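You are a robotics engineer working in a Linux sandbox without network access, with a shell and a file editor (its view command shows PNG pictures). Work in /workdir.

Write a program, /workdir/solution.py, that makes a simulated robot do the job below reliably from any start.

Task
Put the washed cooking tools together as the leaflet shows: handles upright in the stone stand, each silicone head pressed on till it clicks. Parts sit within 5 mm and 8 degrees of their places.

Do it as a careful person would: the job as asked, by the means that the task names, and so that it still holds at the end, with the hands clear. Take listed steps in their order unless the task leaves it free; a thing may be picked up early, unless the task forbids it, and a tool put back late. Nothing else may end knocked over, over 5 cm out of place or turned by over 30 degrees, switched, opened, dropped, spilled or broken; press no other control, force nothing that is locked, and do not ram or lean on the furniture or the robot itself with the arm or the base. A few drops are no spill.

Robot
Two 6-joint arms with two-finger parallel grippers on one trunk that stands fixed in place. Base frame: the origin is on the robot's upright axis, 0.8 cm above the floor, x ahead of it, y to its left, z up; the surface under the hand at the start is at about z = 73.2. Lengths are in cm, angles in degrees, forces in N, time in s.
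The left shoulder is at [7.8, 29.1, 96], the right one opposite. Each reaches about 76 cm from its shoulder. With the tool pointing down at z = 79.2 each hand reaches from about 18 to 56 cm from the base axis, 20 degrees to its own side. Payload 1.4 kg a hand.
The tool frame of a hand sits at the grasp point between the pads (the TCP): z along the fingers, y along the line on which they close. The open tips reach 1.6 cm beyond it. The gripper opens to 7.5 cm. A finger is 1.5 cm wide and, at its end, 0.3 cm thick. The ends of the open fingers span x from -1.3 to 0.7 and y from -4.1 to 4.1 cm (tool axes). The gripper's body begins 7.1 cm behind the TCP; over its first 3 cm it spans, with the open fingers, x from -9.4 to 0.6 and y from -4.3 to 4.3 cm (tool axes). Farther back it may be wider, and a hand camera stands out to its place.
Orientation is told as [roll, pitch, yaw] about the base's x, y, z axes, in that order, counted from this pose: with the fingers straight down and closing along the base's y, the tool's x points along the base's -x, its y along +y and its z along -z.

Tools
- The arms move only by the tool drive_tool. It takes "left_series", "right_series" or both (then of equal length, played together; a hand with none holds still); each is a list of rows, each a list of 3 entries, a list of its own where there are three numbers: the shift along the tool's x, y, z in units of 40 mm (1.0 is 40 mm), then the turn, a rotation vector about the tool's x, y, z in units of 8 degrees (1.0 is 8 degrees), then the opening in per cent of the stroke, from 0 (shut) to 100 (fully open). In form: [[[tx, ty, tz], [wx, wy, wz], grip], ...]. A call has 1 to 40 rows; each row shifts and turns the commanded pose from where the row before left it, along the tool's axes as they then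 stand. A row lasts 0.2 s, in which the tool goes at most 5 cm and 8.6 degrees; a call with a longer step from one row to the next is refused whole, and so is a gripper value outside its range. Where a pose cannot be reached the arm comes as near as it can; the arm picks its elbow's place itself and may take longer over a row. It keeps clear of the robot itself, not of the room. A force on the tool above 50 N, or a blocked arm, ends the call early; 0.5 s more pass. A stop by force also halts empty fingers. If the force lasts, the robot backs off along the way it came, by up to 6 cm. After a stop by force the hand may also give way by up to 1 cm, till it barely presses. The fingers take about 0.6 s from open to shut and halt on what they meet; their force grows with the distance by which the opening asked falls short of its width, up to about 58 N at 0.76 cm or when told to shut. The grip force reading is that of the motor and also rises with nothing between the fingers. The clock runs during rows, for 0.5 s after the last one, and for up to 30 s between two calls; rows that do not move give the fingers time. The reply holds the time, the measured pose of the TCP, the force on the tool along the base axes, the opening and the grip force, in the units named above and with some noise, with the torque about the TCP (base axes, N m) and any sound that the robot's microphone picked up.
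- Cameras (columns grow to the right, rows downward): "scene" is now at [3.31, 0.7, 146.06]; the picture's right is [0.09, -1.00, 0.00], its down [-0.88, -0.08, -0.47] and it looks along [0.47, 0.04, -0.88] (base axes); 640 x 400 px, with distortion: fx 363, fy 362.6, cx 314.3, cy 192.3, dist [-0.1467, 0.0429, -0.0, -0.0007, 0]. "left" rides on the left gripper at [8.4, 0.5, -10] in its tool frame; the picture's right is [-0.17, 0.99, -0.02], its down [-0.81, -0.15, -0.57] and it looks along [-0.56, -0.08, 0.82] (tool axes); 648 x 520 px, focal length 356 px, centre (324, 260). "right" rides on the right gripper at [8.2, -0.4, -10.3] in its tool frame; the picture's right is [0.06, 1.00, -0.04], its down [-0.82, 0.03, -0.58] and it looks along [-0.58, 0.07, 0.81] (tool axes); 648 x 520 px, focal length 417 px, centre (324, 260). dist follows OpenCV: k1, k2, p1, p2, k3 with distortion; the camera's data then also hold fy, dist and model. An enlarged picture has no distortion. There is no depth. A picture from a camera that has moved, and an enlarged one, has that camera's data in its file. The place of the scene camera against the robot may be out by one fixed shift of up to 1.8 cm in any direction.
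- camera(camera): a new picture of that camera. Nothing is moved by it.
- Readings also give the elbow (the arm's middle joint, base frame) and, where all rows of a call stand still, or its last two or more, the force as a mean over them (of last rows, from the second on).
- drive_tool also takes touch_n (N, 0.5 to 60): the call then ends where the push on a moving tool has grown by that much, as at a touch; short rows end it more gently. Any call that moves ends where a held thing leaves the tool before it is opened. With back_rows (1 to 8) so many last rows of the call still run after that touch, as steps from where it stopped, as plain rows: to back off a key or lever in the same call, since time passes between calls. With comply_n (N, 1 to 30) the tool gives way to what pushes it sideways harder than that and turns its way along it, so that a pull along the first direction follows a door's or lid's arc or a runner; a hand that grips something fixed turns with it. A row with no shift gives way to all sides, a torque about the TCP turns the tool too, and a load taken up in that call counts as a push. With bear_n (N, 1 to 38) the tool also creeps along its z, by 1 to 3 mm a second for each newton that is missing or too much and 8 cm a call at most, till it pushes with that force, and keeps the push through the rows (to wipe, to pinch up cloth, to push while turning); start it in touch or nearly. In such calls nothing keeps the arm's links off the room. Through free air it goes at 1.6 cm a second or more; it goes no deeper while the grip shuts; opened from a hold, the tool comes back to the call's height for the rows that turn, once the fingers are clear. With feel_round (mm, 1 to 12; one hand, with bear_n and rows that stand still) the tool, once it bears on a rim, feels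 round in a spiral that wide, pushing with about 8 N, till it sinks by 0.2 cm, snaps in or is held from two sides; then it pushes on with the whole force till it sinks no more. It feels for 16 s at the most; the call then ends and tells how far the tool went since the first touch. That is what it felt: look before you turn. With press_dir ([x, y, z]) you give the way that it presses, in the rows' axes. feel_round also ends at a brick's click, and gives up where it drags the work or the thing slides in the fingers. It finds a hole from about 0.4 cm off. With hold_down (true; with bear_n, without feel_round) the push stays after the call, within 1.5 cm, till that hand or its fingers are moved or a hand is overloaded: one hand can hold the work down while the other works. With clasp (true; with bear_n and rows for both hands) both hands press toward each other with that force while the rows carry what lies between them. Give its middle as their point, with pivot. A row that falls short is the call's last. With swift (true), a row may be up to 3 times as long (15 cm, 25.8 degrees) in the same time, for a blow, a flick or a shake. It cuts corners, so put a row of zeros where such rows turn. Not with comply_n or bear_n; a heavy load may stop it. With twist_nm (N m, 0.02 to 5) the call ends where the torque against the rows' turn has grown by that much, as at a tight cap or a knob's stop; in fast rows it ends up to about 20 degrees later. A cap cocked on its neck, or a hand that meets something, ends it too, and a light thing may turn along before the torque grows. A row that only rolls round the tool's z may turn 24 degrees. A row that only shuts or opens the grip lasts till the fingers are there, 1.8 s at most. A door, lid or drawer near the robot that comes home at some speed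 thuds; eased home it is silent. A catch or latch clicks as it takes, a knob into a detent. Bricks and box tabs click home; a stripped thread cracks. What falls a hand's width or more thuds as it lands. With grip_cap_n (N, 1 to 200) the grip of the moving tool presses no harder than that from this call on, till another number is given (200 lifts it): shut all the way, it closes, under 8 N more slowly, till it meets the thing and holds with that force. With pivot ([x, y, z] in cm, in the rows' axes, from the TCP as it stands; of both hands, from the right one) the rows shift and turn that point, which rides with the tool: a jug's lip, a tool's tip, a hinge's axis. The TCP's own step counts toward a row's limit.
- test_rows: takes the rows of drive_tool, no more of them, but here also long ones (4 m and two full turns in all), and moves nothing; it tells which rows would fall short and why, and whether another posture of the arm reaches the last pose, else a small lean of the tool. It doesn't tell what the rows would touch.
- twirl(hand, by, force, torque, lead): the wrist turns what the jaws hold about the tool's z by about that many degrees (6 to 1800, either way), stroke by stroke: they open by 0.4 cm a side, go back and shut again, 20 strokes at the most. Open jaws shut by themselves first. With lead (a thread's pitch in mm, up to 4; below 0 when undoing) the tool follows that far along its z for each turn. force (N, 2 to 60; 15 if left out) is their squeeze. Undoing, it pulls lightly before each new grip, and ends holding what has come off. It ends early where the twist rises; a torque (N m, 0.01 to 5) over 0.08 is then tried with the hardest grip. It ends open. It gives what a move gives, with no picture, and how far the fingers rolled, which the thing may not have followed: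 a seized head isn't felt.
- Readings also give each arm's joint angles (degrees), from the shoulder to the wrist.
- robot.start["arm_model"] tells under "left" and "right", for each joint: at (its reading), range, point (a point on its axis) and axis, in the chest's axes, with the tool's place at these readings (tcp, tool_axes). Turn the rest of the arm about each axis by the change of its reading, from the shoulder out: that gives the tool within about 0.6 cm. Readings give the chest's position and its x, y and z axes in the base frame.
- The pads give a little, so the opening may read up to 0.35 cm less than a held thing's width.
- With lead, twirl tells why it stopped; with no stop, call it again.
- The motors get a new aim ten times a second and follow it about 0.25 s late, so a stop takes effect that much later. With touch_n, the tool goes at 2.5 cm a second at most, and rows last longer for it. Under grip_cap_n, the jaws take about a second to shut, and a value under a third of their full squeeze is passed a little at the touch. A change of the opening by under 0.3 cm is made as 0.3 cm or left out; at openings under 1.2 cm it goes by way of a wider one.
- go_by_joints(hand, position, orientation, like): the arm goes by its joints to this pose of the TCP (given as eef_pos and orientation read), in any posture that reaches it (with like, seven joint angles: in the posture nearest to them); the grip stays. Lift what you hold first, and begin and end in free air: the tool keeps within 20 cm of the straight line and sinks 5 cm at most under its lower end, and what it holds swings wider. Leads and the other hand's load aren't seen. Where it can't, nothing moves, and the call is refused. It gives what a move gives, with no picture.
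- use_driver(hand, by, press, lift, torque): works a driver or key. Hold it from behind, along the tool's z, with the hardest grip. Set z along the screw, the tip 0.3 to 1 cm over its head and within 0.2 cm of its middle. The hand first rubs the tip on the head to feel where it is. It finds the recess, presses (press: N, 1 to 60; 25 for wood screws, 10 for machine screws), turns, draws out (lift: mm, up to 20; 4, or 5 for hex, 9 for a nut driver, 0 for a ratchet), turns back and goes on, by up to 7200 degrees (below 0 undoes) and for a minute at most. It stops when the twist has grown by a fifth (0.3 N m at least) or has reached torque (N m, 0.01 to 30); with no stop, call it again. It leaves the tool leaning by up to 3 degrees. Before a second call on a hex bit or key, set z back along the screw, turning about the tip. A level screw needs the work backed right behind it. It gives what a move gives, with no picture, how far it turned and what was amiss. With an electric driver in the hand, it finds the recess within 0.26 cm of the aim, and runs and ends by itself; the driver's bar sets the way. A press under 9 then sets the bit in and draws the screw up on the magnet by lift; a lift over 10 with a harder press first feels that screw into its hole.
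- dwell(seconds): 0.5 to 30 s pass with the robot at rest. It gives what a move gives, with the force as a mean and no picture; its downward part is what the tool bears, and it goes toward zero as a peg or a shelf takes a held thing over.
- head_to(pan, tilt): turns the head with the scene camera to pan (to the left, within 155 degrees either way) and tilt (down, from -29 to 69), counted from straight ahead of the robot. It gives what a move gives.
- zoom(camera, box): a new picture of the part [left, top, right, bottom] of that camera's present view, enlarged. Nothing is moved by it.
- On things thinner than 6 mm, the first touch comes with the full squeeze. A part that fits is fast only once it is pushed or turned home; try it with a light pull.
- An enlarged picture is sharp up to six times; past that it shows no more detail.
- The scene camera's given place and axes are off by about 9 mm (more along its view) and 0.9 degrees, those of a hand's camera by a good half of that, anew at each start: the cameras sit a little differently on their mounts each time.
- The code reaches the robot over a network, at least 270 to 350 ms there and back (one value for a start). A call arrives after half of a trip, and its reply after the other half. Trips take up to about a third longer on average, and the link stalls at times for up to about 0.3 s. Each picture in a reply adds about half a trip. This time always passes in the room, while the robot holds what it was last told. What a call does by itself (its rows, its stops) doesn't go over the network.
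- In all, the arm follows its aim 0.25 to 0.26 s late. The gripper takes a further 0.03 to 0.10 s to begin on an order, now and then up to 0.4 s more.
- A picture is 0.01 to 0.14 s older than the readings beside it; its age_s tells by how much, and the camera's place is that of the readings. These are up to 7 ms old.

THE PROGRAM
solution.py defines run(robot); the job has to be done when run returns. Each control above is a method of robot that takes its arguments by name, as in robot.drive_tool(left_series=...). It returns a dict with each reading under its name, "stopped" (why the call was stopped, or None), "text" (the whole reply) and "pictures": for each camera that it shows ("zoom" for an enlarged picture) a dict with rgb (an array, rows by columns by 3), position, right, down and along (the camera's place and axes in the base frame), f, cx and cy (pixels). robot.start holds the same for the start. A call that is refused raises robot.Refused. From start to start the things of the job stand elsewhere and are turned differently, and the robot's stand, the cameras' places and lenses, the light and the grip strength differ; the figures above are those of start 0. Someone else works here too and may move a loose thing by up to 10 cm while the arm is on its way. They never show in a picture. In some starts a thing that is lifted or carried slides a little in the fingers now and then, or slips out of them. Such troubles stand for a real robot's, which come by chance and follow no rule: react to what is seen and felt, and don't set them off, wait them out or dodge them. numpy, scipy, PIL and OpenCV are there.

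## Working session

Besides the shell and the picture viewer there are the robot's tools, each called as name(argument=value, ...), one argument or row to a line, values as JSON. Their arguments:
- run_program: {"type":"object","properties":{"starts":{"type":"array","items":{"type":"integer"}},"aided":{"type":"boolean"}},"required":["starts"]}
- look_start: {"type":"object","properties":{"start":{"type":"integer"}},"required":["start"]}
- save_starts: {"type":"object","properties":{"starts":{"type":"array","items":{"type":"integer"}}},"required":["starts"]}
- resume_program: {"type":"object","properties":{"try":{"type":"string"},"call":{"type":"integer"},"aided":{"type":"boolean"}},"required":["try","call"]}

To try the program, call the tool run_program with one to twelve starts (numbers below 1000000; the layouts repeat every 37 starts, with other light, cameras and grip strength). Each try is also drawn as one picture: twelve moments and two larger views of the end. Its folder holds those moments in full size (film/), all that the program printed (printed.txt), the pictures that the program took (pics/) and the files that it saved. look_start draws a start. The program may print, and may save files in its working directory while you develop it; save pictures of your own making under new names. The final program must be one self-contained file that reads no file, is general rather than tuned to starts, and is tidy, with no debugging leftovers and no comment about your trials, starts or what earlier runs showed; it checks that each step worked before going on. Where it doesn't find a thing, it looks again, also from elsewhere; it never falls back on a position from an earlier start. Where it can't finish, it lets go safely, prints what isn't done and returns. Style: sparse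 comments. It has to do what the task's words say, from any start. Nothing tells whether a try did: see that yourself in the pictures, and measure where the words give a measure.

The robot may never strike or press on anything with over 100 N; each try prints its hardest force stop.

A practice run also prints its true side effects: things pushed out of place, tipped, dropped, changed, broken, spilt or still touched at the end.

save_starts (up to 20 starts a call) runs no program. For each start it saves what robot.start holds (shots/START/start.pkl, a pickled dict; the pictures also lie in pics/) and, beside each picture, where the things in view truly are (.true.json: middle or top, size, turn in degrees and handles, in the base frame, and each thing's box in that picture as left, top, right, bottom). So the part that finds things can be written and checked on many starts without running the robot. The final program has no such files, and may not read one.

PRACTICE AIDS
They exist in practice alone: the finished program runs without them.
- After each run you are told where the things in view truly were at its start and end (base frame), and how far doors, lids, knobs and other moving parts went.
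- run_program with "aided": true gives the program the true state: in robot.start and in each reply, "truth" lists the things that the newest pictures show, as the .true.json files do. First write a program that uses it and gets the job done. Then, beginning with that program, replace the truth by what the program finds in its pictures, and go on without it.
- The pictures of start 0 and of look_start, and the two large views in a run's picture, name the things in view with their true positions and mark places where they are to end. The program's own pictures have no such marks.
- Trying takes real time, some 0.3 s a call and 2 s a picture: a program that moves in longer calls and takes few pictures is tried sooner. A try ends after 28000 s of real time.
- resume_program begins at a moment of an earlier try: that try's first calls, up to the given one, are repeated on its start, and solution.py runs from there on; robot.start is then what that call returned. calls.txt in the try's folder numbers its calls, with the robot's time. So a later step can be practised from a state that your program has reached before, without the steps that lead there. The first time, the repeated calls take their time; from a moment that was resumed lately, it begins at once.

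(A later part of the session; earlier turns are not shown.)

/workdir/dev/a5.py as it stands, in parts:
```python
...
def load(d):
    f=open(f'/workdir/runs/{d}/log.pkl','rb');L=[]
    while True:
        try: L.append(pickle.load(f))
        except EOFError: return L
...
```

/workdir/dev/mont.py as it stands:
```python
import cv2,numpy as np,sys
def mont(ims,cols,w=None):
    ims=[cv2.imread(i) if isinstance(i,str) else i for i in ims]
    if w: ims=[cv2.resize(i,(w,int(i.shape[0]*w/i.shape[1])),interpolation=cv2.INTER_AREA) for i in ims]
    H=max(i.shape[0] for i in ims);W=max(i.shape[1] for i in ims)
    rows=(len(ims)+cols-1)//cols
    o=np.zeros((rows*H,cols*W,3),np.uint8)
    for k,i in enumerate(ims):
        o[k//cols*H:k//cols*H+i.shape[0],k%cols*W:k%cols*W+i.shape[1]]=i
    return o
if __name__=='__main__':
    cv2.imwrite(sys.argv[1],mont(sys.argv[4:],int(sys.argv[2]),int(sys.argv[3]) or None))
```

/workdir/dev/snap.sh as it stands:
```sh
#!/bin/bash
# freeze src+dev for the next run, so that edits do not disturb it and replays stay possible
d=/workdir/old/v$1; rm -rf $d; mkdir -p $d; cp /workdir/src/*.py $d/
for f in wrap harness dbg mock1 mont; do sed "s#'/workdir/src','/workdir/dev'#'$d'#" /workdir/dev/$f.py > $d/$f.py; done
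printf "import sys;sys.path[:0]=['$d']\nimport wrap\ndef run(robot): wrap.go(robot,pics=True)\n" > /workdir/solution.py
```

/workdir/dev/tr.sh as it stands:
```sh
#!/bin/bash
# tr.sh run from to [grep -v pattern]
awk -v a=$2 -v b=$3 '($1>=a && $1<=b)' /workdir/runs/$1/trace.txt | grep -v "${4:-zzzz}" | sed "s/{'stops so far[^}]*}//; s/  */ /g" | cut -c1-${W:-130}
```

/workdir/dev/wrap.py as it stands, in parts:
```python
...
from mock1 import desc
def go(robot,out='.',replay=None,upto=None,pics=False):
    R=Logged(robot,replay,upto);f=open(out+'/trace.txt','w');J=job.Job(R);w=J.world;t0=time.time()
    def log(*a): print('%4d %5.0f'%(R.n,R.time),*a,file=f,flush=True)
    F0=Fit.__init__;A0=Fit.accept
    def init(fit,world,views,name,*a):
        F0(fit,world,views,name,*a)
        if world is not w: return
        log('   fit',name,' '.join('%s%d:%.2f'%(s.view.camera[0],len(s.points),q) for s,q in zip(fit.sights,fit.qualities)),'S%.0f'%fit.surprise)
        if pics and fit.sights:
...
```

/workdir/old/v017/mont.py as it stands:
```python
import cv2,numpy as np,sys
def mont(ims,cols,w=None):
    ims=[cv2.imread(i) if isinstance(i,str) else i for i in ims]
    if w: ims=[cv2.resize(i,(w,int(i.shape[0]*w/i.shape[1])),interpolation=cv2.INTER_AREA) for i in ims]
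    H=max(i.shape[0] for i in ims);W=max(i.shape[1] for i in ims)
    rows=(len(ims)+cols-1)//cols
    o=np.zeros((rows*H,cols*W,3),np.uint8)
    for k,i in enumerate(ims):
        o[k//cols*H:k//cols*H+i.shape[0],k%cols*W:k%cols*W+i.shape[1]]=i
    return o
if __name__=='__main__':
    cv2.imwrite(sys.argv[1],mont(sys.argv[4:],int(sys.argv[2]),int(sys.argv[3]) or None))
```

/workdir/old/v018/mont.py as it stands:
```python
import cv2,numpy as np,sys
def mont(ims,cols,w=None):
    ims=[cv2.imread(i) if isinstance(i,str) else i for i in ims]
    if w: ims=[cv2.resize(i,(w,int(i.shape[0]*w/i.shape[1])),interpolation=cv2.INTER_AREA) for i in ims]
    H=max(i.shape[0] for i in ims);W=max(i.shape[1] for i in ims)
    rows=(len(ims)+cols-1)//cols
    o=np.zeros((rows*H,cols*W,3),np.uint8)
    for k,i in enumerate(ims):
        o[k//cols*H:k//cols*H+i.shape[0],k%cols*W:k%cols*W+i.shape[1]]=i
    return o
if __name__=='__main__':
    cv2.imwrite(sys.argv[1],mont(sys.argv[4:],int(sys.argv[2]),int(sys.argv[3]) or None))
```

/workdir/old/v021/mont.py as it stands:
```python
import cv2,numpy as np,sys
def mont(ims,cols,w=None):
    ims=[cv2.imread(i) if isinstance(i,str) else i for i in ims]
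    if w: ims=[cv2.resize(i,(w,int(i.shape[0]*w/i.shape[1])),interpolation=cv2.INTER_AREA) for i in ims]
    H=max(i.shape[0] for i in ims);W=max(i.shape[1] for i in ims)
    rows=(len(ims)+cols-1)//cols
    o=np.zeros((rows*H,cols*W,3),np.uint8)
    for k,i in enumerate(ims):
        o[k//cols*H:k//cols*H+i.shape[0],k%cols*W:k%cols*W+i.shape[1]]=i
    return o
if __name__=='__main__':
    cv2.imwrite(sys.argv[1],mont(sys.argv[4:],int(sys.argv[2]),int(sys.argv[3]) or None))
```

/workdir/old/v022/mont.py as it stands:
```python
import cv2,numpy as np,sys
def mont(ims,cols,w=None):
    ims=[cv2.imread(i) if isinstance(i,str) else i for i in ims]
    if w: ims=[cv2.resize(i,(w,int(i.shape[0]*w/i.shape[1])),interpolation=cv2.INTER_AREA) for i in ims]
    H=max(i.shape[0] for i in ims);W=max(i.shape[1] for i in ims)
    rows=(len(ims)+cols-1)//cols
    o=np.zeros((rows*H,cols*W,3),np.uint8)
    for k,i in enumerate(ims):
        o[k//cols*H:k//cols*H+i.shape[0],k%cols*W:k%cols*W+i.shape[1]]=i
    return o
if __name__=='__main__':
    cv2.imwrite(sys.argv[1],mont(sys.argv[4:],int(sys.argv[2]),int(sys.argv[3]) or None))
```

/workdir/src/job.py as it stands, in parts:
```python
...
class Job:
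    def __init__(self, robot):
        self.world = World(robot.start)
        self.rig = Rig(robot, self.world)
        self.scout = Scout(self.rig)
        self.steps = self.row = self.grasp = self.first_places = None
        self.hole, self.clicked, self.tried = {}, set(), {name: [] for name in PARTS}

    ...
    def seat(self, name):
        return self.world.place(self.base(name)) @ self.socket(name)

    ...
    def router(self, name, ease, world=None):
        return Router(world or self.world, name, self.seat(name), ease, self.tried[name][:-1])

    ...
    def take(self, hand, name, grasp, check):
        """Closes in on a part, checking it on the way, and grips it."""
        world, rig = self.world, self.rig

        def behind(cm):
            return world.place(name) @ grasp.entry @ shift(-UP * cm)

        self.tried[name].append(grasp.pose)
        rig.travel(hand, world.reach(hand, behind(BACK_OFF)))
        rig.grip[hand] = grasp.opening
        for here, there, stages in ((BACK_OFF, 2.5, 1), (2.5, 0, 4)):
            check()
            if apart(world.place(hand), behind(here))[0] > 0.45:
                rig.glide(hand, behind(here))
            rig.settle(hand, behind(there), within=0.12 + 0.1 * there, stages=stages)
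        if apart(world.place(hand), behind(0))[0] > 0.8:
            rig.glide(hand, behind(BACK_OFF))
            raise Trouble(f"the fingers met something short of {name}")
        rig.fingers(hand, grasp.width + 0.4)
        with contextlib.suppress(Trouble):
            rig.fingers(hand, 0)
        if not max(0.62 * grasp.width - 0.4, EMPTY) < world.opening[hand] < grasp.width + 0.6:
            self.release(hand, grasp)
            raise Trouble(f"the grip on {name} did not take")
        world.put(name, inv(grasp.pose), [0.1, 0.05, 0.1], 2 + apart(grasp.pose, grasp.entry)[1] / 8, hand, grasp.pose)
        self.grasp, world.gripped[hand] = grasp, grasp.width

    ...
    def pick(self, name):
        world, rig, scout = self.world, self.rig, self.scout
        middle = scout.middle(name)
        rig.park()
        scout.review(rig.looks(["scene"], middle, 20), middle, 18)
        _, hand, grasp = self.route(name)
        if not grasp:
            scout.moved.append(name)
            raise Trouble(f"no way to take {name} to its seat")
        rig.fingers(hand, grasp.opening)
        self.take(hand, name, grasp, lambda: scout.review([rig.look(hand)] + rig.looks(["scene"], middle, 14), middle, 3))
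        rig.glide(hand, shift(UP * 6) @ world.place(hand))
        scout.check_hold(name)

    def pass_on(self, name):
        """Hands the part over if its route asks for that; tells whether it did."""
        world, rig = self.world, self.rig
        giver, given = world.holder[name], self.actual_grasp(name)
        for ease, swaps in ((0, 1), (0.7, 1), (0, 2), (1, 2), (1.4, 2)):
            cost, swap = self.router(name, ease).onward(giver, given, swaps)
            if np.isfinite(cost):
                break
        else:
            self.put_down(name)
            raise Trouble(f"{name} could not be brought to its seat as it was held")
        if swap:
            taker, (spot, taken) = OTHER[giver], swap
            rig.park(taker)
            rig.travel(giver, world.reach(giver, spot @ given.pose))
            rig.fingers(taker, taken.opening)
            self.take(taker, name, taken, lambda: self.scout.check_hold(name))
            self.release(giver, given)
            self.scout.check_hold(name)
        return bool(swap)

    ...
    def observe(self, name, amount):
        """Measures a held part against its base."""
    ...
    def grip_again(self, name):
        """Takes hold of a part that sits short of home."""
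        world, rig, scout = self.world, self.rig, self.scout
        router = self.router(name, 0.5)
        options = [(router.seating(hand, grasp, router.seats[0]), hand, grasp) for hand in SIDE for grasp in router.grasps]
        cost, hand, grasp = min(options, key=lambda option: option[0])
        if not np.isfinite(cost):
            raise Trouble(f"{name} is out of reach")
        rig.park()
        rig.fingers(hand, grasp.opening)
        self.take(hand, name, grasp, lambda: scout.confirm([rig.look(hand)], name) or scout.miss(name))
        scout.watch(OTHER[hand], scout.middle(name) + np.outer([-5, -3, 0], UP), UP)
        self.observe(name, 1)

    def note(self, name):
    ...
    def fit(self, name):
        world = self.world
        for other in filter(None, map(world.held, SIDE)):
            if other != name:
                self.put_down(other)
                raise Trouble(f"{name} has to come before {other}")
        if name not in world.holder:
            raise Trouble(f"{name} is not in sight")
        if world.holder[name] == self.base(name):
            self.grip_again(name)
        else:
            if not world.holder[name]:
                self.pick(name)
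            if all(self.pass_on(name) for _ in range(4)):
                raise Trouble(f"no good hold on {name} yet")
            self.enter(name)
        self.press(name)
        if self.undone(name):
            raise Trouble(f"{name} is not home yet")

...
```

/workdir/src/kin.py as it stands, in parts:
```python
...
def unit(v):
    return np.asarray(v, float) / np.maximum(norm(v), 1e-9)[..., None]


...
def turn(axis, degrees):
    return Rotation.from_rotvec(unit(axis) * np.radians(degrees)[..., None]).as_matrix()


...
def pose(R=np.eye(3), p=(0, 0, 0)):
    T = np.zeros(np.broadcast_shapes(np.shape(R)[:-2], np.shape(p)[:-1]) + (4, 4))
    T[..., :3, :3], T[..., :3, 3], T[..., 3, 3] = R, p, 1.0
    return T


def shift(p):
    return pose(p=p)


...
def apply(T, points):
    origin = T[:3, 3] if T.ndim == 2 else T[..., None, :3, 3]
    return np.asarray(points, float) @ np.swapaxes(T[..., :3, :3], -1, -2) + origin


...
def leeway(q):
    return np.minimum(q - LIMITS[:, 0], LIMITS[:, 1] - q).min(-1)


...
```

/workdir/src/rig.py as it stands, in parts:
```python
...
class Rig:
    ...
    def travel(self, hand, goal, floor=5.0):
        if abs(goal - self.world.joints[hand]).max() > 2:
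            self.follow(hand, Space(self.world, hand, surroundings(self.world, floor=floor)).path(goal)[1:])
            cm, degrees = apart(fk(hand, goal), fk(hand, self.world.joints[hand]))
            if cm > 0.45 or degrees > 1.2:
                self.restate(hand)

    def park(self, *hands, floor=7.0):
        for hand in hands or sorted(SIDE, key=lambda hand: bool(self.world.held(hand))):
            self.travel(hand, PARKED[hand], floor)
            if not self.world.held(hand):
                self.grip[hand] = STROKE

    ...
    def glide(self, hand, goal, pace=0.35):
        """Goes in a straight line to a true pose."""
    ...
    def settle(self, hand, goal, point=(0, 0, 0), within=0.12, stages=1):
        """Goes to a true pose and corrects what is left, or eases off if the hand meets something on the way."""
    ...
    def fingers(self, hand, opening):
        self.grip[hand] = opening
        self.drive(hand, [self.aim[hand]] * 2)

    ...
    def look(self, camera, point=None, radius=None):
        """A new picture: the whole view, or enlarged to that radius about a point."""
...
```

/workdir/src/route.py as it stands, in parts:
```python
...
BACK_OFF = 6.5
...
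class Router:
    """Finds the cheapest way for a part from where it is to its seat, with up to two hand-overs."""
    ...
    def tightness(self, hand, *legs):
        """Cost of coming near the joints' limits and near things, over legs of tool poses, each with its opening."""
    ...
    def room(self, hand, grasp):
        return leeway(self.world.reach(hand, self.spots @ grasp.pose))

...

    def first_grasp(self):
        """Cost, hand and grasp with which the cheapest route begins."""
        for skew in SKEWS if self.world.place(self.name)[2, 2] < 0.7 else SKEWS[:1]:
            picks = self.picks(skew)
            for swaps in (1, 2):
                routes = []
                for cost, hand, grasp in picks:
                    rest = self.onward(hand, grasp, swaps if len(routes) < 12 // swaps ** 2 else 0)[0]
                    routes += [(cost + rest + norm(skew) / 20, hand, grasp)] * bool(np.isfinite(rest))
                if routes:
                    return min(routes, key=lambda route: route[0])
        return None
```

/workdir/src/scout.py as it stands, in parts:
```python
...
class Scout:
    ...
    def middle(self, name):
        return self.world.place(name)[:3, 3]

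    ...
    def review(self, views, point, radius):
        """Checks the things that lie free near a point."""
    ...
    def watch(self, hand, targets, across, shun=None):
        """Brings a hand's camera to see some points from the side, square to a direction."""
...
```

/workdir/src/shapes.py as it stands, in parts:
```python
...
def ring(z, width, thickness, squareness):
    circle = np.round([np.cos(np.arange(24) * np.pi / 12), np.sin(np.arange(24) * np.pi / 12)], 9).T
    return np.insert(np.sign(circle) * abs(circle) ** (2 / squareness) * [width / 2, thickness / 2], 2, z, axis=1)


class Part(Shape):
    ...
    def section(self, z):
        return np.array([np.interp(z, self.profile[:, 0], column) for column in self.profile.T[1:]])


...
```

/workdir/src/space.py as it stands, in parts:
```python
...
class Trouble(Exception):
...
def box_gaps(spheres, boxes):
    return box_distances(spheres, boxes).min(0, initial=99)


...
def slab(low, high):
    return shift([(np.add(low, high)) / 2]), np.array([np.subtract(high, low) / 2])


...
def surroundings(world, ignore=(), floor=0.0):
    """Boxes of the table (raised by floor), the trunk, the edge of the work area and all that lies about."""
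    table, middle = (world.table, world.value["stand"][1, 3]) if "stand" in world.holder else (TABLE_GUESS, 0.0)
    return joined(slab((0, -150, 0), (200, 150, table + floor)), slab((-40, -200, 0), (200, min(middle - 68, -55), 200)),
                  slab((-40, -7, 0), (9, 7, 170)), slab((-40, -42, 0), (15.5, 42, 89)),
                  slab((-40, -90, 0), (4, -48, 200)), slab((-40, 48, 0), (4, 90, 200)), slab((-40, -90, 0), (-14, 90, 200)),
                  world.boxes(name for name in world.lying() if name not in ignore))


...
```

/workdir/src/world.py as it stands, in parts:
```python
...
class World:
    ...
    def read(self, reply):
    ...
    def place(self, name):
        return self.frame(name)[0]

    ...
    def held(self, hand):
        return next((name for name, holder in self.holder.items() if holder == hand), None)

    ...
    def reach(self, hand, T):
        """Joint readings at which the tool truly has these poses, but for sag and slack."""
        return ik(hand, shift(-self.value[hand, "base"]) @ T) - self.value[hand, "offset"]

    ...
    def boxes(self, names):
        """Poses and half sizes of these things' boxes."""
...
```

```bash
cd /workdir && cat dev/ed.py && python - <<'EOF'
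import sys;sys.path[:0]=['dev']
def sub(f,a,b):
    s=open('src/'+f+'.py').read();assert s.count(a)==1,(f,a,s.count(a));open('src/'+f+'.py','w').write(s.replace(a,b))
sub('job','''        rig.fingers(hand, grasp.width + 0.4)
        with contextlib.suppress(Trouble):
            rig.fingers(hand, 0)
''','''        for opening in (grasp.width + 0.4, 0):
            with contextlib.suppress(Trouble):
                rig.fingers(hand, opening)
''')
sub('job','''            scout.moved.append(name)
            raise Trouble(f"no way to take {name} to its seat")
''','''            scout.moved.append(name)
            self.baulks.append(name)
            if self.baulks.count(name) > 1:
                self.rake(name)
            raise Trouble(f"no way to take {name} to its seat")
''')
sub('job','''    def pass_on(self, name):''','''    def rake(self, name):
        """Pulls a hemmed-in part into the open with the shut fingertips."""
        world, rig = self.world, self.rig
        hand, T, stroke = self.router(name, 2).raking()
        rig.fingers(hand, 0)
        rig.travel(hand, world.reach(hand, world.place(name) @ T @ shift(-UP * BACK_OFF)))
        self.scout.review([rig.look(hand)], self.scout.middle(name), 3)
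        rig.glide(hand, world.place(name) @ T @ shift(-UP * 3))
        rig.settle(hand, world.place(name) @ T, stages=5)
        rig.settle(hand, shift(stroke) @ world.place(hand), within=1, stages=2)

    def pass_on(self, name):''')
sub('job','''        self.hole, self.clicked, self.tried = {}, set(), {name: [] for name in PARTS}''','''        self.hole, self.clicked, self.baulks, self.tried = {}, set(), [], {name: [] for name in PARTS}''')
sub('route','''    def first_grasp(self):''','''    def raking(self):
        """Hand, tool pose on the part and stroke that swing one of its ends toward free room."""
        world, shape, options = self.world, SHAPES[self.name], []
        lying, things = world.place(self.name), world.boxes(name for name in world.lying() if name != self.name)
        for z, side in itertools.product(np.array([-1, 1]) * (shape.length / 2 - 1), (-1, 1)):
            way, end = side * unit(np.cross(UP, lying[:3, 2])), apply(lying, UP * z * world.scale)
            tip = end + way * ((ring(z, *shape.section(z)) @ lying[:3, :3].T @ way).min() * world.scale - 0.2)
            stop = end + 5 * way
            worth = min(box_gaps(np.append(stop, 0)[None], things)[0], 6) - 0.2 * abs(stop[0] - 42)
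            upright = np.column_stack([np.cross(UP, way), way, -UP])
            for hand, lean, tilt, flip in itertools.product(SIDE, (10, 22, 34), range(-45, 46, 15), (0, 180)):
                T = pose(upright @ turn(AHEAD, lean) @ turn(LEFT, tilt) @ turn(UP, flip), tip) @ shift(-UP * 1.2)
                path = np.array([T @ shift(-UP * BACK_OFF), T, shift(5 * way) @ T])
                if leeway(world.reach(hand, path)).min() > 3:
                    options.append((self.tightness(hand, (path, 0)) + lean / 30 - worth, hand, inv(lying) @ T, 5 * way))
        cost, *best = min(options, key=lambda option: option[0], default=[np.inf])
        if lying[2, 2] > 0.7 or not np.isfinite(cost):
            raise Trouble(f"{self.name} is out of reach")
        return best

    def first_grasp(self):''')
sub('space','slab((-40, -42, 0), (15.5, 42, 89))','slab((-40, -50, 0), (15.5, 50, 89))')
EOF
cat > dev/rk.py <<'EOF'
import sys;sys.path[:0]=['/workdir/src','/workdir/dev']
from mock2 import *
w,hole,aim,grasp=pickle.load(open('view/st_%s.pkl'%sys.argv[1],'rb'));n=sys.argv[2]
t=time.time();h,T,s=Router(w,n,seat(w,n,hole[n]),2).raking();print(time.time()-t,h,s);print((w.place(n)@T).round(2));print(w.place(n).round(2))
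EOF
OMP_NUM_THREADS=1 python dev/rk.py 022_start19_831 blue; grep -n "^83[0-3] " runs/022_start19/calls.txt; W=100 dev/tr.sh 022_start19 828 833 fit
```

```text
def sub(path,a,b):
    path='/workdir/'+path;s=open(path).read();assert s.count(a)==1,(path,a,s.count(a));open(path,'w').write(s.replace(a,b))
def cut(path,a,b,new):
    path='/workdir/'+path;s=open(path).read();i=s.index(a);j=s.index(b,i) if b else len(s);open(path,'w').write(s[:i]+new+s[j:])
0.15906310081481934 right [ 1.04 -4.89 -0.  ]
[[-0.96 -0.19  0.18 39.84]
 [-0.11  0.91  0.41 -4.69]
 [-0.24  0.37 -0.9  74.51]
 [ 0.    0.    0.    1.  ]]
[[-0.21  0.05  0.98 43.37]
 [ 0.98  0.    0.21 -4.97]
 [ 0.01  1.   -0.05 73.28]
 [ 0.    0.    0.    1.  ]]
830:830 1252.7 s drive_tool
831:831 1253.0 s zoom
832:832 1283.6 s zoom
833:833 1284.2 s zoom
 828 1246 . r 27 [ 45.6 -16.3 93.5] lag [-0.08 0.08 -0.47 0.33 -0.18 -0.5 ] F [-1.9, 1.2, -1.3] g 7.
 829 1246 PICK blue
 830 1253 . r 20 [ 30.9 -42. 100.1] lag [ 0.01 0.03 0.23 -0.48 0.15 0.49] F [1.3, 0.1, 1.1] g 7.45 G
 831 1253 AT stand [43.26 0.88 76.51] -166.9
 831 1253 AT board [ 39.07 -27.3 73.53] 21.6
 831 1253 TROUBLE no way to take blue to its seat
 831 1253 WITHDRAW
 831 1253 CATCH_UP
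```

```bash
cd /workdir && python - <<'EOF'
import sys;sys.path[:0]=['dev']
from ed import *
sub('dev/wrap.py',"def go(robot,out='.',replay=None,upto=None,pics=False):","def go(robot,out='.',replay=None,upto=None,pics=False,state=None):")
sub('dev/wrap.py',"    def log(*a):","""    if state:
        import pickle
        old,J.hole,J.rig.aim,J.grasp=pickle.load(open('/workdir/view/st_%s.pkl'%state,'rb'))
        for c in w.cast: w.cast[c][:]=old.cast[c]
        old.cast=w.cast;w.__dict__.update(old.__dict__);J.rig.reply=robot.start;J.steps=J.row=HEADS;J.first_places=w.boxes(w.lying())
        J.clicked={n for n in HEADS if w.holder.get(n) in HANDLES};J.rig.grip={h:0 if w.held(h) else 7.5 for h in SIDE};J.rig.look('scene')
    def log(*a):""")
EOF
dev/snap.sh 023; cat > solution.py <<'EOF'
import sys;sys.path[:0]=['/workdir/old/v023']
import wrap
def run(robot): wrap.go(robot,replay='/workdir/runs/022_start19/log.pkl',upto=0,pics=True,state='022_start19_831')
EOF
```

```text
(no output)
```

resume_program(
  try="022_start19",
  call=830,
)

```text
start 19: the program ran to its end; ended at 2064 s after 502 calls; force stops 0; side effects: none; picture: runs/023_start19/film.png
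truly, at the start (base frame, cm): stone utensil stand middle [43.3, 0.2, 76.1], turned 13.0 degrees; beech handle middle [42.8, 49.4, 77.0], turned -108.0 degrees; beech handle middle [40.0, 45.0, 77.0], turned -111.0 degrees; beech handle middle [39.0, 41.1, 77.0], turned -114.0 degrees; beech handle middle [35.9, 35.8, 77.0], turned -117.0 degrees; pink spatula head middle [42.5, -31.6, 79.8], turned 125.0 degrees; green turner head middle [33.4, -25.4, 79.9], turned -69.0 degrees; yellow scraper head middle [43.8, -23.6, 75.8], turned 119.0 degrees; blue brush head middle [31.7, -31.3, 76.0], turned -91.0 degrees; pegged drying board middle [38.8, -27.8, 75.4], turned -69.0 degrees; ribbed drying board middle [39.6, 42.8, 75.3], turned -111.0 degrees; leaflet middle [74.5, -4.7, 87.4], turned -87.0 degrees
truly, at the end (base frame, cm): stone utensil stand middle [43.2, 1.2, 76.1], turned 16.0 degrees; beech handle middle [39.9, 0.2, 83.6], turned -164.0 degrees; beech handle middle [46.3, 2.5, 83.7], turned -164.0 degrees; beech handle middle [33.5, -1.6, 83.6], turned -164.0 degrees; beech handle middle [52.8, 4.0, 83.6], turned -166.0 degrees; pink spatula head middle [33.5, -1.6, 94.4], turned -162.0 degrees; green turner head middle [39.9, 0.2, 94.4], turned 16.0 degrees; yellow scraper head middle [46.1, 3.1, 94.4], turned -165.0 degrees; blue brush head middle [52.9, 4.0, 93.9], turned -167.0 degrees; ribbed drying board middle [39.6, 42.8, 75.3], turned -111.0 degrees; pegged drying board middle [38.8, -27.8, 75.4], turned -68.0 degrees
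Setback: no way to take blue to its seat
Setback: no way to take blue to its seat
drop blue [48. -7. 97.]
Setback: dropped
drop blue [50. -7. 84.]
Setback: dropped
lean blue
Setback: blue is not home yet
Setback: blue has slid in the fingers
Setback: blue has slid in the fingers
drop blue [ 43.   0. 102.]
Setback: dropped
Setback: blue has slid in the fingers
Setback: handle 1 is out of reach
Setback: handle 1 is out of reach
Setback: handle 1 is out of reach
Setback: handle 1 is out of reach
Setback: handle 1 is out of reach
Setback: handle 1 is out of reach
Setback: handle 1 is out of reach
Setback: handle 1 is out of reach
Setback: handle 1 is out of reach
Setback: handle 1 is out of reach
Not fitted: handle 1
calls 502 pics 234 robot 2064.1 real 1097 cpu 174
```

```bash
cd /workdir && grep -v "   fit \|   \. \|LEAN handle [234]\|AT board" runs/023_start19/trace.txt | sed 's/  */ /g' | cut -c1-90 | awk 'NR>1' | uniq -f2 | head -210 | tail -190
```

```text
 51 1395 PICK blue
 53 1401 AT stand [43.23 0.89 76.52] -166.9
 54 1404 TAKE right blue w0.8/120d
 57 1408 AT stand [43.23 0.9 76.52] -166.9
 60 1411 AT stand [43.24 0.9 76.52] -166.9
 67 1422 GRIP width 2.49 read 2.35 force 60
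 70 1424 HOLD [0.06 0.04 0.1 ] [ 1.1 -0.2 -0.3]
 70 1424 PASS_ON blue
 71 1428 INJECT drop blue [47.6 -6.7 97.45]
 74 1433 TROUBLE dropped
 74 1433 WITHDRAW
 75 1434 CATCH_UP
 79 1434 AT stand [43.24 0.89 76.52] -166.9
 79 1434 LEAN handle 1 [-0.8 -3.8] z -0.05
 79 1434 FIND_PARTS ['blue']
 91 1460 PICK blue
 93 1466 AT stand [43.23 0.89 76.52] -166.9
 94 1469 TAKE right blue w1.0/105d
 108 1488 GRIP width 2.50 read 2.35 force 60
 111 1490 HOLD [-0.09 0.02 -0.03] [0.1 0.1 0.1]
 111 1490 PASS_ON blue
 112 1493 INJECT drop blue [50.49 -7.25 83.63]
 115 1498 TROUBLE dropped
 115 1498 WITHDRAW
 116 1499 CATCH_UP
 120 1499 AT stand [43.23 0.88 76.52] -166.8
 120 1499 LEAN handle 1 [-0.7 -3.8] z -0.06
 120 1499 FIND_PARTS ['blue']
 132 1524 PICK blue
 134 1529 AT stand [43.21 0.89 76.52] -166.9
 135 1533 TAKE right blue w0.3/105u
 148 1551 GRIP width 2.50 read 2.35 force 60
 151 1553 HOLD [ 0.1 -0.01 0.13] [-0.5 -2.5 -0.8]
 151 1553 PASS_ON blue
 153 1560 TAKE left blue w6.4/45d
 157 1565 HOLD [-0.01 0.04 0.31] [ 1.4 -0.1 -0.5]
 162 1571 HOLD [-0.02 0.05 0.32] [ 1.9 -0.3 -0.5]
 170 1583 GRIP width 3.59 read 3.48 force 60
 175 1587 HOLD [-0.2 -0. 0.04] [1.5 3.1 1.4]
 175 1587 PASS_ON blue
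 175 1587 ENTER blue
 177 1593 AT stand [43.24 0.88 76.52] -166.9
 178 1598 WATCH right
 182 1601 HOLD [ 0.12 -0.01 -0.29] [ 0.5 -0.1 1. ]
 182 1601 AT stand [43.16 0.91 76.52] -167.0
 182 1601 LEAN handle 1 [-1. -3.7] z -0.02
 182 1601 MISS blue [-0.04 -0.59 4.08] [ 2.2 -0.4 -1.1] doubt 0.041
 183 1605 WATCH right
 187 1610 HOLD [ 0.15 -0.02 -0.33] [0.5 0.1 1.2]
 187 1610 AT stand [43.17 0.9 76.52] -166.9
 187 1610 LEAN handle 1 [-0.6 -3.7] z 0.02
 187 1610 MISS blue [-0.14 -0.07 3.02] [ 0.1 -0.4 0.3] doubt 0.035
 195 1617 HOLD [ 0.13 -0.02 -0.25] [ 0.6 -0.6 1.3]
 195 1617 AT stand [43.19 0.93 76.52] -167.1
 195 1617 LEAN handle 1 [-0.5 -3.7] z 0.04
 195 1617 MISS blue [-0. -0.02 1.73] [ 0.6 -0.5 2. ] doubt 0.039
 195 1617 PRESS blue
 214 1642 STAND_UP blue
 216 1645 INJECT lean blue
 217 1647 LET_GO blue
 222 1650 AT stand [43.2 0.91 76.52] -167.1
 222 1650 LEAN handle 1 [-0.6 -3.5] z 0.05
 222 1650 LEAN handle 1 [-0.5 -3.8] z 0.05
 222 1650 MISS blue [ 0.01 0. -0.01] [ 0.8 -0.7 0.2] doubt 0.035
 222 1650 TROUBLE blue is not home yet
 222 1650 WITHDRAW
 222 1650 CATCH_UP
 226 1650 AT stand [43.23 0.89 76.52] -166.9
 226 1650 LEAN handle 1 [-0.5 -4. ] z 0.05
 226 1650 LEAN handle 1 [-0.5 -3.9] z 0.05
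 226 1650 GRIP_AGAIN blue
 230 1667 TAKE left blue w3.9/45d
 232 1671 LEAN handle 1 [-0.4 -3.8] z 0.05
 236 1676 LEAN handle 1 [-0.4 -3.6] z 0.05
 247 1690 GRIP width 3.90 read 3.28 force 60
 247 1690 WATCH right
 251 1695 SEARCH_HAND blue
 252 1702 WATCH right
 256 1706 TROUBLE blue has slid in the fingers
 256 1706 WITHDRAW
 258 1715 CATCH_UP
 262 1715 AT stand [43.1 1.84 76.52] -163.5
 262 1715 LEAN handle 1 [2. 0.8] z 0.07
 262 1715 PASS_ON blue
 266 1731 TAKE right blue t1.2/135u
 270 1735 SEARCH_HAND blue
 271 1741 WATCH right
 279 1752 TROUBLE blue has slid in the fingers
 279 1752 WITHDRAW
 280 1759 CATCH_UP
 284 1759 AT stand [43.1 1.83 76.52] -163.6
 284 1759 PASS_ON blue
 286 1768 INJECT drop blue [ 43.1 0.32 101.65]
 289 1772 TROUBLE dropped
 289 1772 WITHDRAW
 290 1774 CATCH_UP
 294 1774 AT stand [43.1 1.85 76.52] -163.5
 294 1774 FIND_PARTS ['blue']
 306 1803 PICK blue
 308 1810 AT stand [43.11 1.86 76.53] -163.6
 309 1812 TAKE right blue w0.7/135d
 324 1834 GRIP width 2.49 read 2.32 force 60
 327 1837 SEARCH_HAND blue
 327 1837 WATCH left
 331 1843 TROUBLE blue has slid in the fingers
 331 1843 WITHDRAW
 332 1846 CATCH_UP
 336 1846 AT stand [43.1 1.86 76.53] -163.5
 336 1846 PASS_ON blue
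 339 1858 TAKE left blue w7.4/45d
 343 1862 HOLD [1.02 0.11 0.36] [ 6.1 -9.8 -5.2]
 348 1868 HOLD [1.07 0.11 0.38] [ 6.3 -9.9 -5.5]
 355 1879 GRIP width 3.57 read 3.45 force 60
 360 1883 HOLD [-0.22 0.02 -0.02] [1.3 1.9 0.1]
 360 1883 PASS_ON blue
 360 1883 ENTER blue
 362 1889 AT stand [43.1 1.84 76.53] -163.6
 363 1894 WATCH right
 367 1898 HOLD [ 0.05 -0. -0.21] [ 0.6 -3.3 0.7]
 367 1898 AT stand [43.11 1.9 76.53] -163.7
 367 1898 MISS blue [ 0.19 -0.01 4.41] [ 4.5 -0.3 0.4] doubt 0.125
 368 1902 WATCH right
 372 1908 HOLD [ 0.05 -0.01 -0.21] [ 0.5 -3.2 0.7]
 372 1908 AT stand [43.13 1.91 76.53] -163.7
 372 1908 MISS blue [ 0.08 -0.04 3.22] [ 0.1 -0.3 0.4] doubt 0.108
 377 1916 WATCH right
 381 1918 HOLD [ 0.05 -0.01 -0.22] [ 0.5 -2.8 0.7]
 381 1918 AT stand [43.14 1.92 76.53] -163.7
 381 1918 LEAN handle 1 [2.4 1.6] z 0.36
 381 1918 MISS blue [-0.01 -0.28 2.67] [ 0.4 -0.3 3.6] doubt 0.098
 384 1924 WATCH right
 388 1931 HOLD [ 0.05 -0.02 -0.2 ] [ 0.2 -3.1 0.4]
 388 1931 AT stand [43.12 1.92 76.53] -163.8
 388 1931 LEAN handle 1 [2.4 1.7] z 0.68
 388 1931 MISS blue [-0.01 -0.04 2.78] [0.6 0.2 1.6] doubt 0.041
 389 1934 WATCH right
 393 1940 HOLD [ 0.02 -0.03 -0.14] [ 0.2 -2.9 0.5]
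 393 1940 AT stand [43.1 1.84 76.53] -163.6
 393 1940 MISS blue [ 0.18 -0.15 3.04] [-0.7 -0.6 0.4] doubt 0.066
 411 1959 HOLD [-0.13 -0.03 -0.03] [ 0.2 -0.8 0.8]
 411 1959 AT stand [43.11 1.84 76.52] -163.6
 411 1959 LEAN handle 1 [3.4 2.1] z 0.87
 411 1959 MISS blue [-0.02 0.34 2.31] [ 0.1 0. -1.4] doubt 0.092
 415 1963 HOLD [ 0.02 -0.04 -0.13] [ 0.3 -2.2 1. ]
 415 1963 AT stand [43.11 1.85 76.52] -163.6
 415 1963 MISS blue [0.01 0.24 3.7 ] [ 1.2 -0.4 -1.9] doubt 0.112
 421 1972 WATCH right
 425 1979 HOLD [ 0.05 -0.05 -0.17] [-0.5 -2.7 0.3]
 425 1979 AT stand [43.08 1.87 76.52] -163.7
 425 1979 MISS blue [-0.36 0.14 3.39] [1. 0.5 1.2] doubt 0.105
 428 1985 WATCH right
 432 1988 HOLD [ 0.07 -0.06 -0.19] [-0.7 -2.7 0.2]
 432 1988 AT stand [43.08 1.9 76.52] -163.7
 432 1988 LEAN handle 1 [3.5 3.2] z 1.13
 432 1988 MISS blue [-0.08 -0.06 2.67] [ 0.7 -0.2 -1.9] doubt 0.057
 433 1991 WATCH right
 437 1996 HOLD [ 0.05 -0.06 -0.16] [-0.6 -2.7 0.3]
 437 1996 AT stand [43.1 1.89 76.52] -163.8
 437 1996 LEAN handle 1 [3. 3.6] z 1.50
 437 1996 MISS blue [-0.03 -0.05 2.64] [ 0.2 -0.1 3.1] doubt 0.044
 441 2004 WATCH right
 445 2005 HOLD [-0. -0.06 -0.1 ] [-0.6 -2.3 0.2]
 445 2005 AT stand [43.13 1.91 76.52] -163.8
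 445 2005 MISS blue [0.61 0.07 3.02] [-0.6 -1.5 -0.4] doubt 0.054
 456 2017 HOLD [-0.03 -0.06 -0.06] [-0.7 -2. 0.5]
 456 2017 AT stand [43.12 1.92 76.52] -163.9
 456 2017 LEAN handle 1 [3.5 4. ] z 1.65
 456 2017 MISS blue [-0.02 -0.08 1.73] [0.4 0.5 4.8] doubt 0.046
 456 2017 PRESS blue
 457 2020 STAND_UP blue
 459 2023 LET_GO blue
 464 2027 AT stand [43.08 1.85 76.52] -163.8
 464 2027 LEAN handle 1 [1.7 4.6] z 1.66
 464 2027 LEAN handle 1 [-6.4 1.7] z 1.61
 464 2027 MISS blue [-0.06 -0.03 -0.81] [2. 8.3 3.8] doubt 0.080
 464 2027 GRIP_AGAIN handle 1
 464 2027 TROUBLE handle 1 is out of reach
 464 2027 WITHDRAW
 464 2027 CATCH_UP
 468 2027 AT stand [43.1 1.84 76.52] -163.5
 468 2027 LEAN handle 1 [-6.4 1.7] z 1.61
 468 2027 GRIP_AGAIN handle 1
 468 2027 TROUBLE handle 1 is out of reach
 468 2027 WITHDRAW
 468 2027 CATCH_UP
 472 2027 AT stand [43.1 1.84 76.52] -163.5
 472 2027 LEAN handle 1 [-6.5 1.7] z 1.61
 472 2027 GRIP_AGAIN handle 1
 472 2027 TROUBLE handle 1 is out of reach
 472 2027 WITHDRAW
```

```bash
cd /workdir && W=150 dev/tr.sh 023_start19 211 258 "LEAN\|AT \|fit handle [234]\|fit pink\|fit green\|fit yellow"; ls runs/023_start19/fits | grep "^02[3-5]"; python dev/mont.py view/a.jpg 1 1500 runs/023_start19/fits/0236_blue.jpg runs/023_start19/fits/0251_blue.jpg runs/023_start19/fits/0256_blue.jpg
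```

```text
 211 1637 . l 1 [52.2 3.4 96.5] lag [0.1 0.87 1.5 6.35 5.27 0.15] F [-2.6, 1.6, 15.5] g 3.48 
 212 1638 . l 1 [52.2 3.5 96.3] lag [0.17 1.05 1.34 6.78 5.55 0.22] F [1.0, 0.1, 18.3] g 3.48 {'heard': 'snap'} 
 213 1640 . l 8 [52.6 3. 96.9] lag [ 0.13 0.03 0.14 1. 1.19 -0.33] F [0.9, 0.8, 3.8] g 3.48 
 214 1642 . l 3 [52.6 3. 97. ] lag [ 0.07 -0.25 0.48 -0.35 0.19 0.14] F [-4.0, 0.9, 0.7] g 3.48 
 214 1642 STAND_UP blue
 215 1644 . l 4 [52.6 1.9 97.2] lag [ 0.21 -0.48 1.36 -1.3 0.42 0.3 ] F [-8.0, 2.4, -1.8] g 3.48 
 216 1645 . l 1 [52.6 1.9 97.1] lag [ 0.18 -0.62 1.82 -1.86 0.47 0.41] F [0.4, -0.7, 1.2] g 3.48 
 216 1645 INJECT lean blue
 217 1647 . l 5 [52.4 3.3 97. ] lag [-0.02 -0.37 0.62 -0.38 -0.41 -0.03] F [1.0, -1.1, -0.2] g 3.45 
 217 1647 LET_GO blue
 218 1648 . l 2 [52.4 3.3 97. ] lag [ 0.03 -0.1 -0.02 0.32 -0.24 -0.29] F [4.9, -1.5, 0.9] g 5.37 
 219 1650 . l 7 [ 51.9 7.2 100. ] lag [ 0.13 -0.47 0.23 0.24 0.07 -0.24] F [4.0, -0.8, 0.4] g 5.37 
 222 1650 fit stand s28:1.00 r35:0.99 S6
 222 1650 fit handle 1 l38:1.00 s24:0.99 r79:1.00 S8
 222 1650 fit blue l170:0.96 s153:0.96 r123:0.88 S7
 222 1650 MISS blue [ 0.01 0. -0.01] [ 0.8 -0.7 0.2] doubt 0.035
 222 1650 TROUBLE blue is not home yet
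 222 1650 WITHDRAW
 222 1650 CATCH_UP
 226 1650 fit stand s54:1.00 s45:1.00 s75:1.00 S2
 226 1650 fit handle 1 s21:0.91 S2
 226 1650 fit blue s129:1.00 s130:0.93 S3
 226 1650 GRIP_AGAIN blue
 227 1659 . l 16 [ 31.5 42. 100.2] lag [-0.57 -0.8 1.02 -0.11 -0.11 -0.07] F [4.7, 1.1, 0.4] g 5.37 GAP 3.2 3.2@0 5.8 
 229 1666 . r 22 [ 31.1 -42. 99.9] lag [ 0.18 0.03 -0.21 0.41 0.66 0.63] F [3.5, -1.2, 2.8] g 7.45 GAP 6.4 6.1@21 6.1 
 230 1667 . l 2 [ 31. 41.9 100. ] lag [-0.12 -0.05 -0.01 -0.13 -0.03 -0.01] F [2.3, 0.8, 2.4] g 5.37 
 230 1667 TAKE left blue w3.9/45d
 231 1671 . l 16 [51.5 8.6 97.9] lag [-0.01 0.52 -0.6 0.25 -0.49 -0.5 ] F [-1.9, 0.9, -1.4] g 5.37 GAP 5.8 3.4@15 3.4 
 232 1671 fit blue l158:0.99 S1
 233 1673 . l 3 [51.7 8.3 98.7] lag [-0.05 -0.02 -0.01 -0.01 -0.23 -0.27] F [-3.2, 0.8, -1.5] g 5.37 
 234 1675 . l 6 [52. 5.3 96.6] lag [ 0.11 0.35 0.21 -0.91 0.24 0.53] F [-2.1, 0.8, 0.3] g 5.37 
 235 1676 . l 1 [52.2 5.2 96.1] lag [ 0.18 0.17 0.03 -0.77 0.36 0.6 ] F [-5.8, 1.7, -0.8] g 5.37 
 236 1676 fit blue l164:0.97 S2
 237 1678 . l 2 [52.2 4.8 96. ] lag [ 0.11 0.31 -0.05 -0.27 0.26 0.25] F [-2.0, 0.8, 1.9] g 5.37 
 238 1680 . l 2 [52.2 4.3 95.6] lag [ 0.11 0.17 0.02 -0.36 0.35 0.35] F [-4.5, 0.7, -0.6] g 5.37 
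 239 1681 . l 2 [52.3 3.8 95.2] lag [ 0.17 0.23 -0.14 -0.13 0.53 0.41] F [-0.4, -0.6, 1.9] g 5.37 
 240 1682 . l 2 [52.5 3.2 94.8] lag [ 0.09 -0.16 0.55 -0.56 0.3 0.38] F [-7.2, 2.0, -0.8] g 5.37 
 241 1683 . l 1 [52.3 3.2 94.6] lag [ 0.02 -0.15 0.31 -0.76 0.3 0.38] F [7.2, -0.8, 1.3] g 5.37 
 242 1684 . l 1 [52.4 3.2 94.5] lag [-0.01 0.03 -0.29 -0.27 0.22 0.3 ] F [5.0, -0.8, 0.6] g 5.37 
 243 1685 . l 1 [52.6 3.1 94.8] lag [-0.05 0.16 -0.31 0.26 0.22 0.21] F [-6.6, 2.4, -1.7] g 5.37 
 244 1686 . l 1 [52.4 3.2 94.5] lag [ 0.01 -0.04 -0.32 0.02 0.25 0.21] F [5.4, -1.8, 1.0] g 5.37 
 245 1688 . l 1 [52.5 3.2 94.6] lag [ 0.01 -0.01 -0.5 0.22 0.23 0.3 ] F [-0.5, 0.0, -1.7] g 5.37 
 246 1689 . l 2 [52.5 3.2 94.6] lag [ 0.02 0.06 -0.52 0.19 0.2 0.11] F [6.1, -0.5, 0.6] g 4.26 
 247 1690 . l 2 [52.6 3.1 94.8] lag [ 0.04 0.12 -0.48 0.55 0.44 0.08] F [4.7, -1.7, 1.6] g 3.28 
 247 1690 GRIP width 3.90 read 3.28 force 60
 247 1690 WATCH right
 248 1695 . r 20 [50.4 -6.3 93.8] lag [-0.01 0.24 0.09 -0.66 -0.55 -0.42] F [1.0, -0.2, 0.7] g 7.45 GAP 6.2 5.3@19 5.3 
 251 1695 fit blue l124:0.62 r103:0.60 S15
 251 1695 fit blue l129:0.60 r102:0.64 S14
 251 1695 fit blue l131:0.70 r86:0.57 S11
 251 1695 SEARCH_HAND blue
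 252 1702 . r 20 [ 31.1 -41.9 99.9] lag [-0.22 0.03 -0.22 0.28 0.11 0.26] F [1.0, 1.3, -1.5] g 7.45 GAP 6.1 6.1@0 6.1 
 252 1702 WATCH right
 253 1706 . r 16 [50.3 -5.7 97.6] lag [-0.11 0.11 0.41 -0.75 -0.37 0.32] F [0.7, -2.0, 2.5] g 7.45 GAP 6.2 4.6@15 4.6 
 256 1706 fit blue r86:0.62 l134:0.64 S16
 256 1706 fit blue r84:0.63 l129:0.68 S15
 256 1706 fit blue r86:0.64 l132:0.71 S12
 256 1706 fit blue r84:0.64 l128:0.70 S8
 256 1706 fit blue r87:0.66 l131:0.69 S8
 256 1706 fit blue r88:0.65 l134:0.68 S8
 256 1706 TROUBLE blue has slid in the fingers
 256 1706 WITHDRAW
 257 1712 . l 2 [52.6 3.1 94.8] lag [ 0.01 0.09 -0.45 0.51 0.48 0.16] F [5.5, -1.7, 1.8] g 3.28 
 258 1715 . l 7 [51.9 7.8 98.3] lag [-0.07 -0.2 -0.07 -0.09 -0.67 -0.08] F [-4.3, 0.4, -2.7] g 3.28 
 258 1715 CATCH_UP
0232_blue.jpg
0236_blue.jpg
0251_blue.jpg
0256_blue.jpg
```

View /workdir/view/a.jpg

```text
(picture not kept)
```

```bash
cd /workdir && python - <<'EOF'
import sys;sys.path[:0]=['dev']
from ed import *
sub('src/job.py','''        scout.watch(OTHER[hand], scout.middle(name) + np.outer([-5, -3, 0], UP), UP)
        self.observe(name, 1)
''','''        if name not in self.clicked:
            with contextlib.suppress(Trouble):
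                scout.watch(OTHER[hand], scout.middle(name) + np.outer([-5, -3, 0], UP), UP)
                self.observe(name, 1)
''')
sub('src/job.py','''        if not np.isfinite(cost):
            raise Trouble(f"{name} is out of reach")
        rig.park()''','''        if not np.isfinite(cost):
            scout.moved.append(name)
            raise Trouble(f"{name} is out of reach")
        rig.park()''')
sub('src/job.py','''        else:
            if not world.holder[name]:''','''        else:
            self.clicked.discard(name)
            if not world.holder[name]:''')
EOF
W=140 dev/tr.sh 023_start19 20 51 "LEAN\|AT board\|fit handle\|fit pink\|fit green\|fit yellow\|fit stand\|fit board"
```

```text
 20 1309 . r 13 [ 33.2 -12.3 93.1] lag [ 0.05 -0.11 -0.13 -0.16 0.25 0.47] F [3.2, 0.2, 1.0] g 7.45 GAP 6.1 4.9@12 4.9 
 21 1309 fit blue s56:0.82 s47:0.84 r102:0.97 r93:0.99 r104:0.90 S4
 21 1309 PICK blue
 22 1315 . r 11 [ 30.9 -41.8 100. ] lag [-0.2 0.19 -0.1 -0.29 0.05 -0.37] F [0.5, 0.5, -2.8] g 7.45 GAP 6.0 6.0@0 6.1 
 23 1315 AT stand [43.24 0.89 76.52] -166.9
 23 1315 fit blue s55:0.86 S0
 24 1347 . r 2 [ 30.8 -41.8 100.1] lag [-0.18 0.48 -0.21 -0.26 -0.13 -0.36] F [-1.6, 0.4, -0.9] g 0.0 
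 25 1351 . r 14 [38.7 -8.3 81.9] lag [ 0.38 0.17 0.65 -1.19 -0.19 0.56] F [1.4, 0.4, 1.6] g 0.0 GAP 6.2 3.3@13 3.3 
 26 1351 AT stand [43.23 0.85 76.52] -166.9
 26 1351 fit blue r126:0.84 S1
 27 1353 . r 5 [39.2 -6.5 78.8] lag [ 0.02 0.05 -0.02 -0.46 0.01 0.32] F [-4.8, -1.8, 1.2] g 0.0 
 28 1354 . r 2 [39.2 -6.5 78.3] lag [ 0.24 0.19 -0.21 -0.33 0.19 0.37] F [-2.1, -2.5, 0.9] g 0.0 
 29 1356 . r 2 [39.5 -6.2 77.8] lag [ 0.27 0.14 0.14 -0.67 0.21 0.55] F [-3.3, -2.8, 1.8] g 0.0 
 30 1357 . r 2 [39.5 -5.9 77.3] lag [ 0.16 0.05 0.22 -0.79 0.36 0.58] F [-2.7, -2.8, 0.7] g 0.0 
 31 1358 . r 2 [39.5 -5.8 77.1] lag [ 0.25 0.72 0.1 -1.81 0.41 0.57] F [-2.6, -4.2, 10.0] g 0.0 
 32 1360 . r 3 [39.5 -5.8 77.2] lag [ 0.2 0.3 -0.22 0.28 0.24 0.02] F [3.3, 0.7, 3.8] g 0.0 
 33 1362 . r 5 [40. -8.1 77.2] lag [-0.12 -0.43 0.52 -0.24 0.15 -0.35] F [3.2, 1.6, -2.0] g 0.0 
 34 1364 . r 5 [ 40.4 -10.9 77.1] lag [ 0.13 -0.15 -0.18 0.11 -0.2 0.08] F [3.6, 1.4, -1.4] g 0.0 
 34 1364 TROUBLE no way to take blue to its seat
 34 1364 WITHDRAW
 35 1366 . r 7 [ 39.9 -12.3 82.6] lag [ 0.06 -0.2 -0.39 0.46 -0.32 -0.11] F [-0.4, -0.2, -2.3] g 0.0 
 35 1366 CATCH_UP
 39 1366 AT stand [43.23 0.88 76.52] -166.9
 39 1366 FIND_PARTS ['blue']
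 40 1372 . r 13 [ 31. -42. 100.1] lag [ 0.14 0.08 0.12 -0.11 0.12 0.04] F [0.5, 1.2, -1.5] g 0.0 GAP 7.7 6.1@12 6.1 
 46 1382 . r 12 [ 40. -11.7 92.9] lag [ 0.02 0.25 -0. -0.54 -0.32 0.44] F [-4.3, -0.2, -0.9] g 7.48 GAP 6.1 6.1@0 7.1 
 48 1388 . r 25 [ 45.9 -17.2 92.5] lag [ 0.12 0.12 0.19 -0.21 0.04 -0.24] F [-1.6, 0.0, 0.5] g 7.48 GAP 7.1 5.0@24 5.0 
 50 1395 . r 28 [46.4 -7.8 91.8] lag [ 0.03 0.29 -0.7 0.3 -0.29 0.3 ] F [-3.7, -1.6, -1.4] g 7.48 GAP 5.0 5.0@0 5.1 
 51 1395 fit blue s67:0.85 s63:0.83 r113:0.93 r92:0.99 r107:0.97 S3
 51 1395 PICK blue
```

```bash
cd /workdir && dev/snap.sh 024 && cat solution.py && python -c "
import sys;sys.path[:0]=['src'];import job"
```

```text
import sys;sys.path[:0]=['/workdir/old/v024']
import wrap
def run(robot): wrap.go(robot,pics=True)
```

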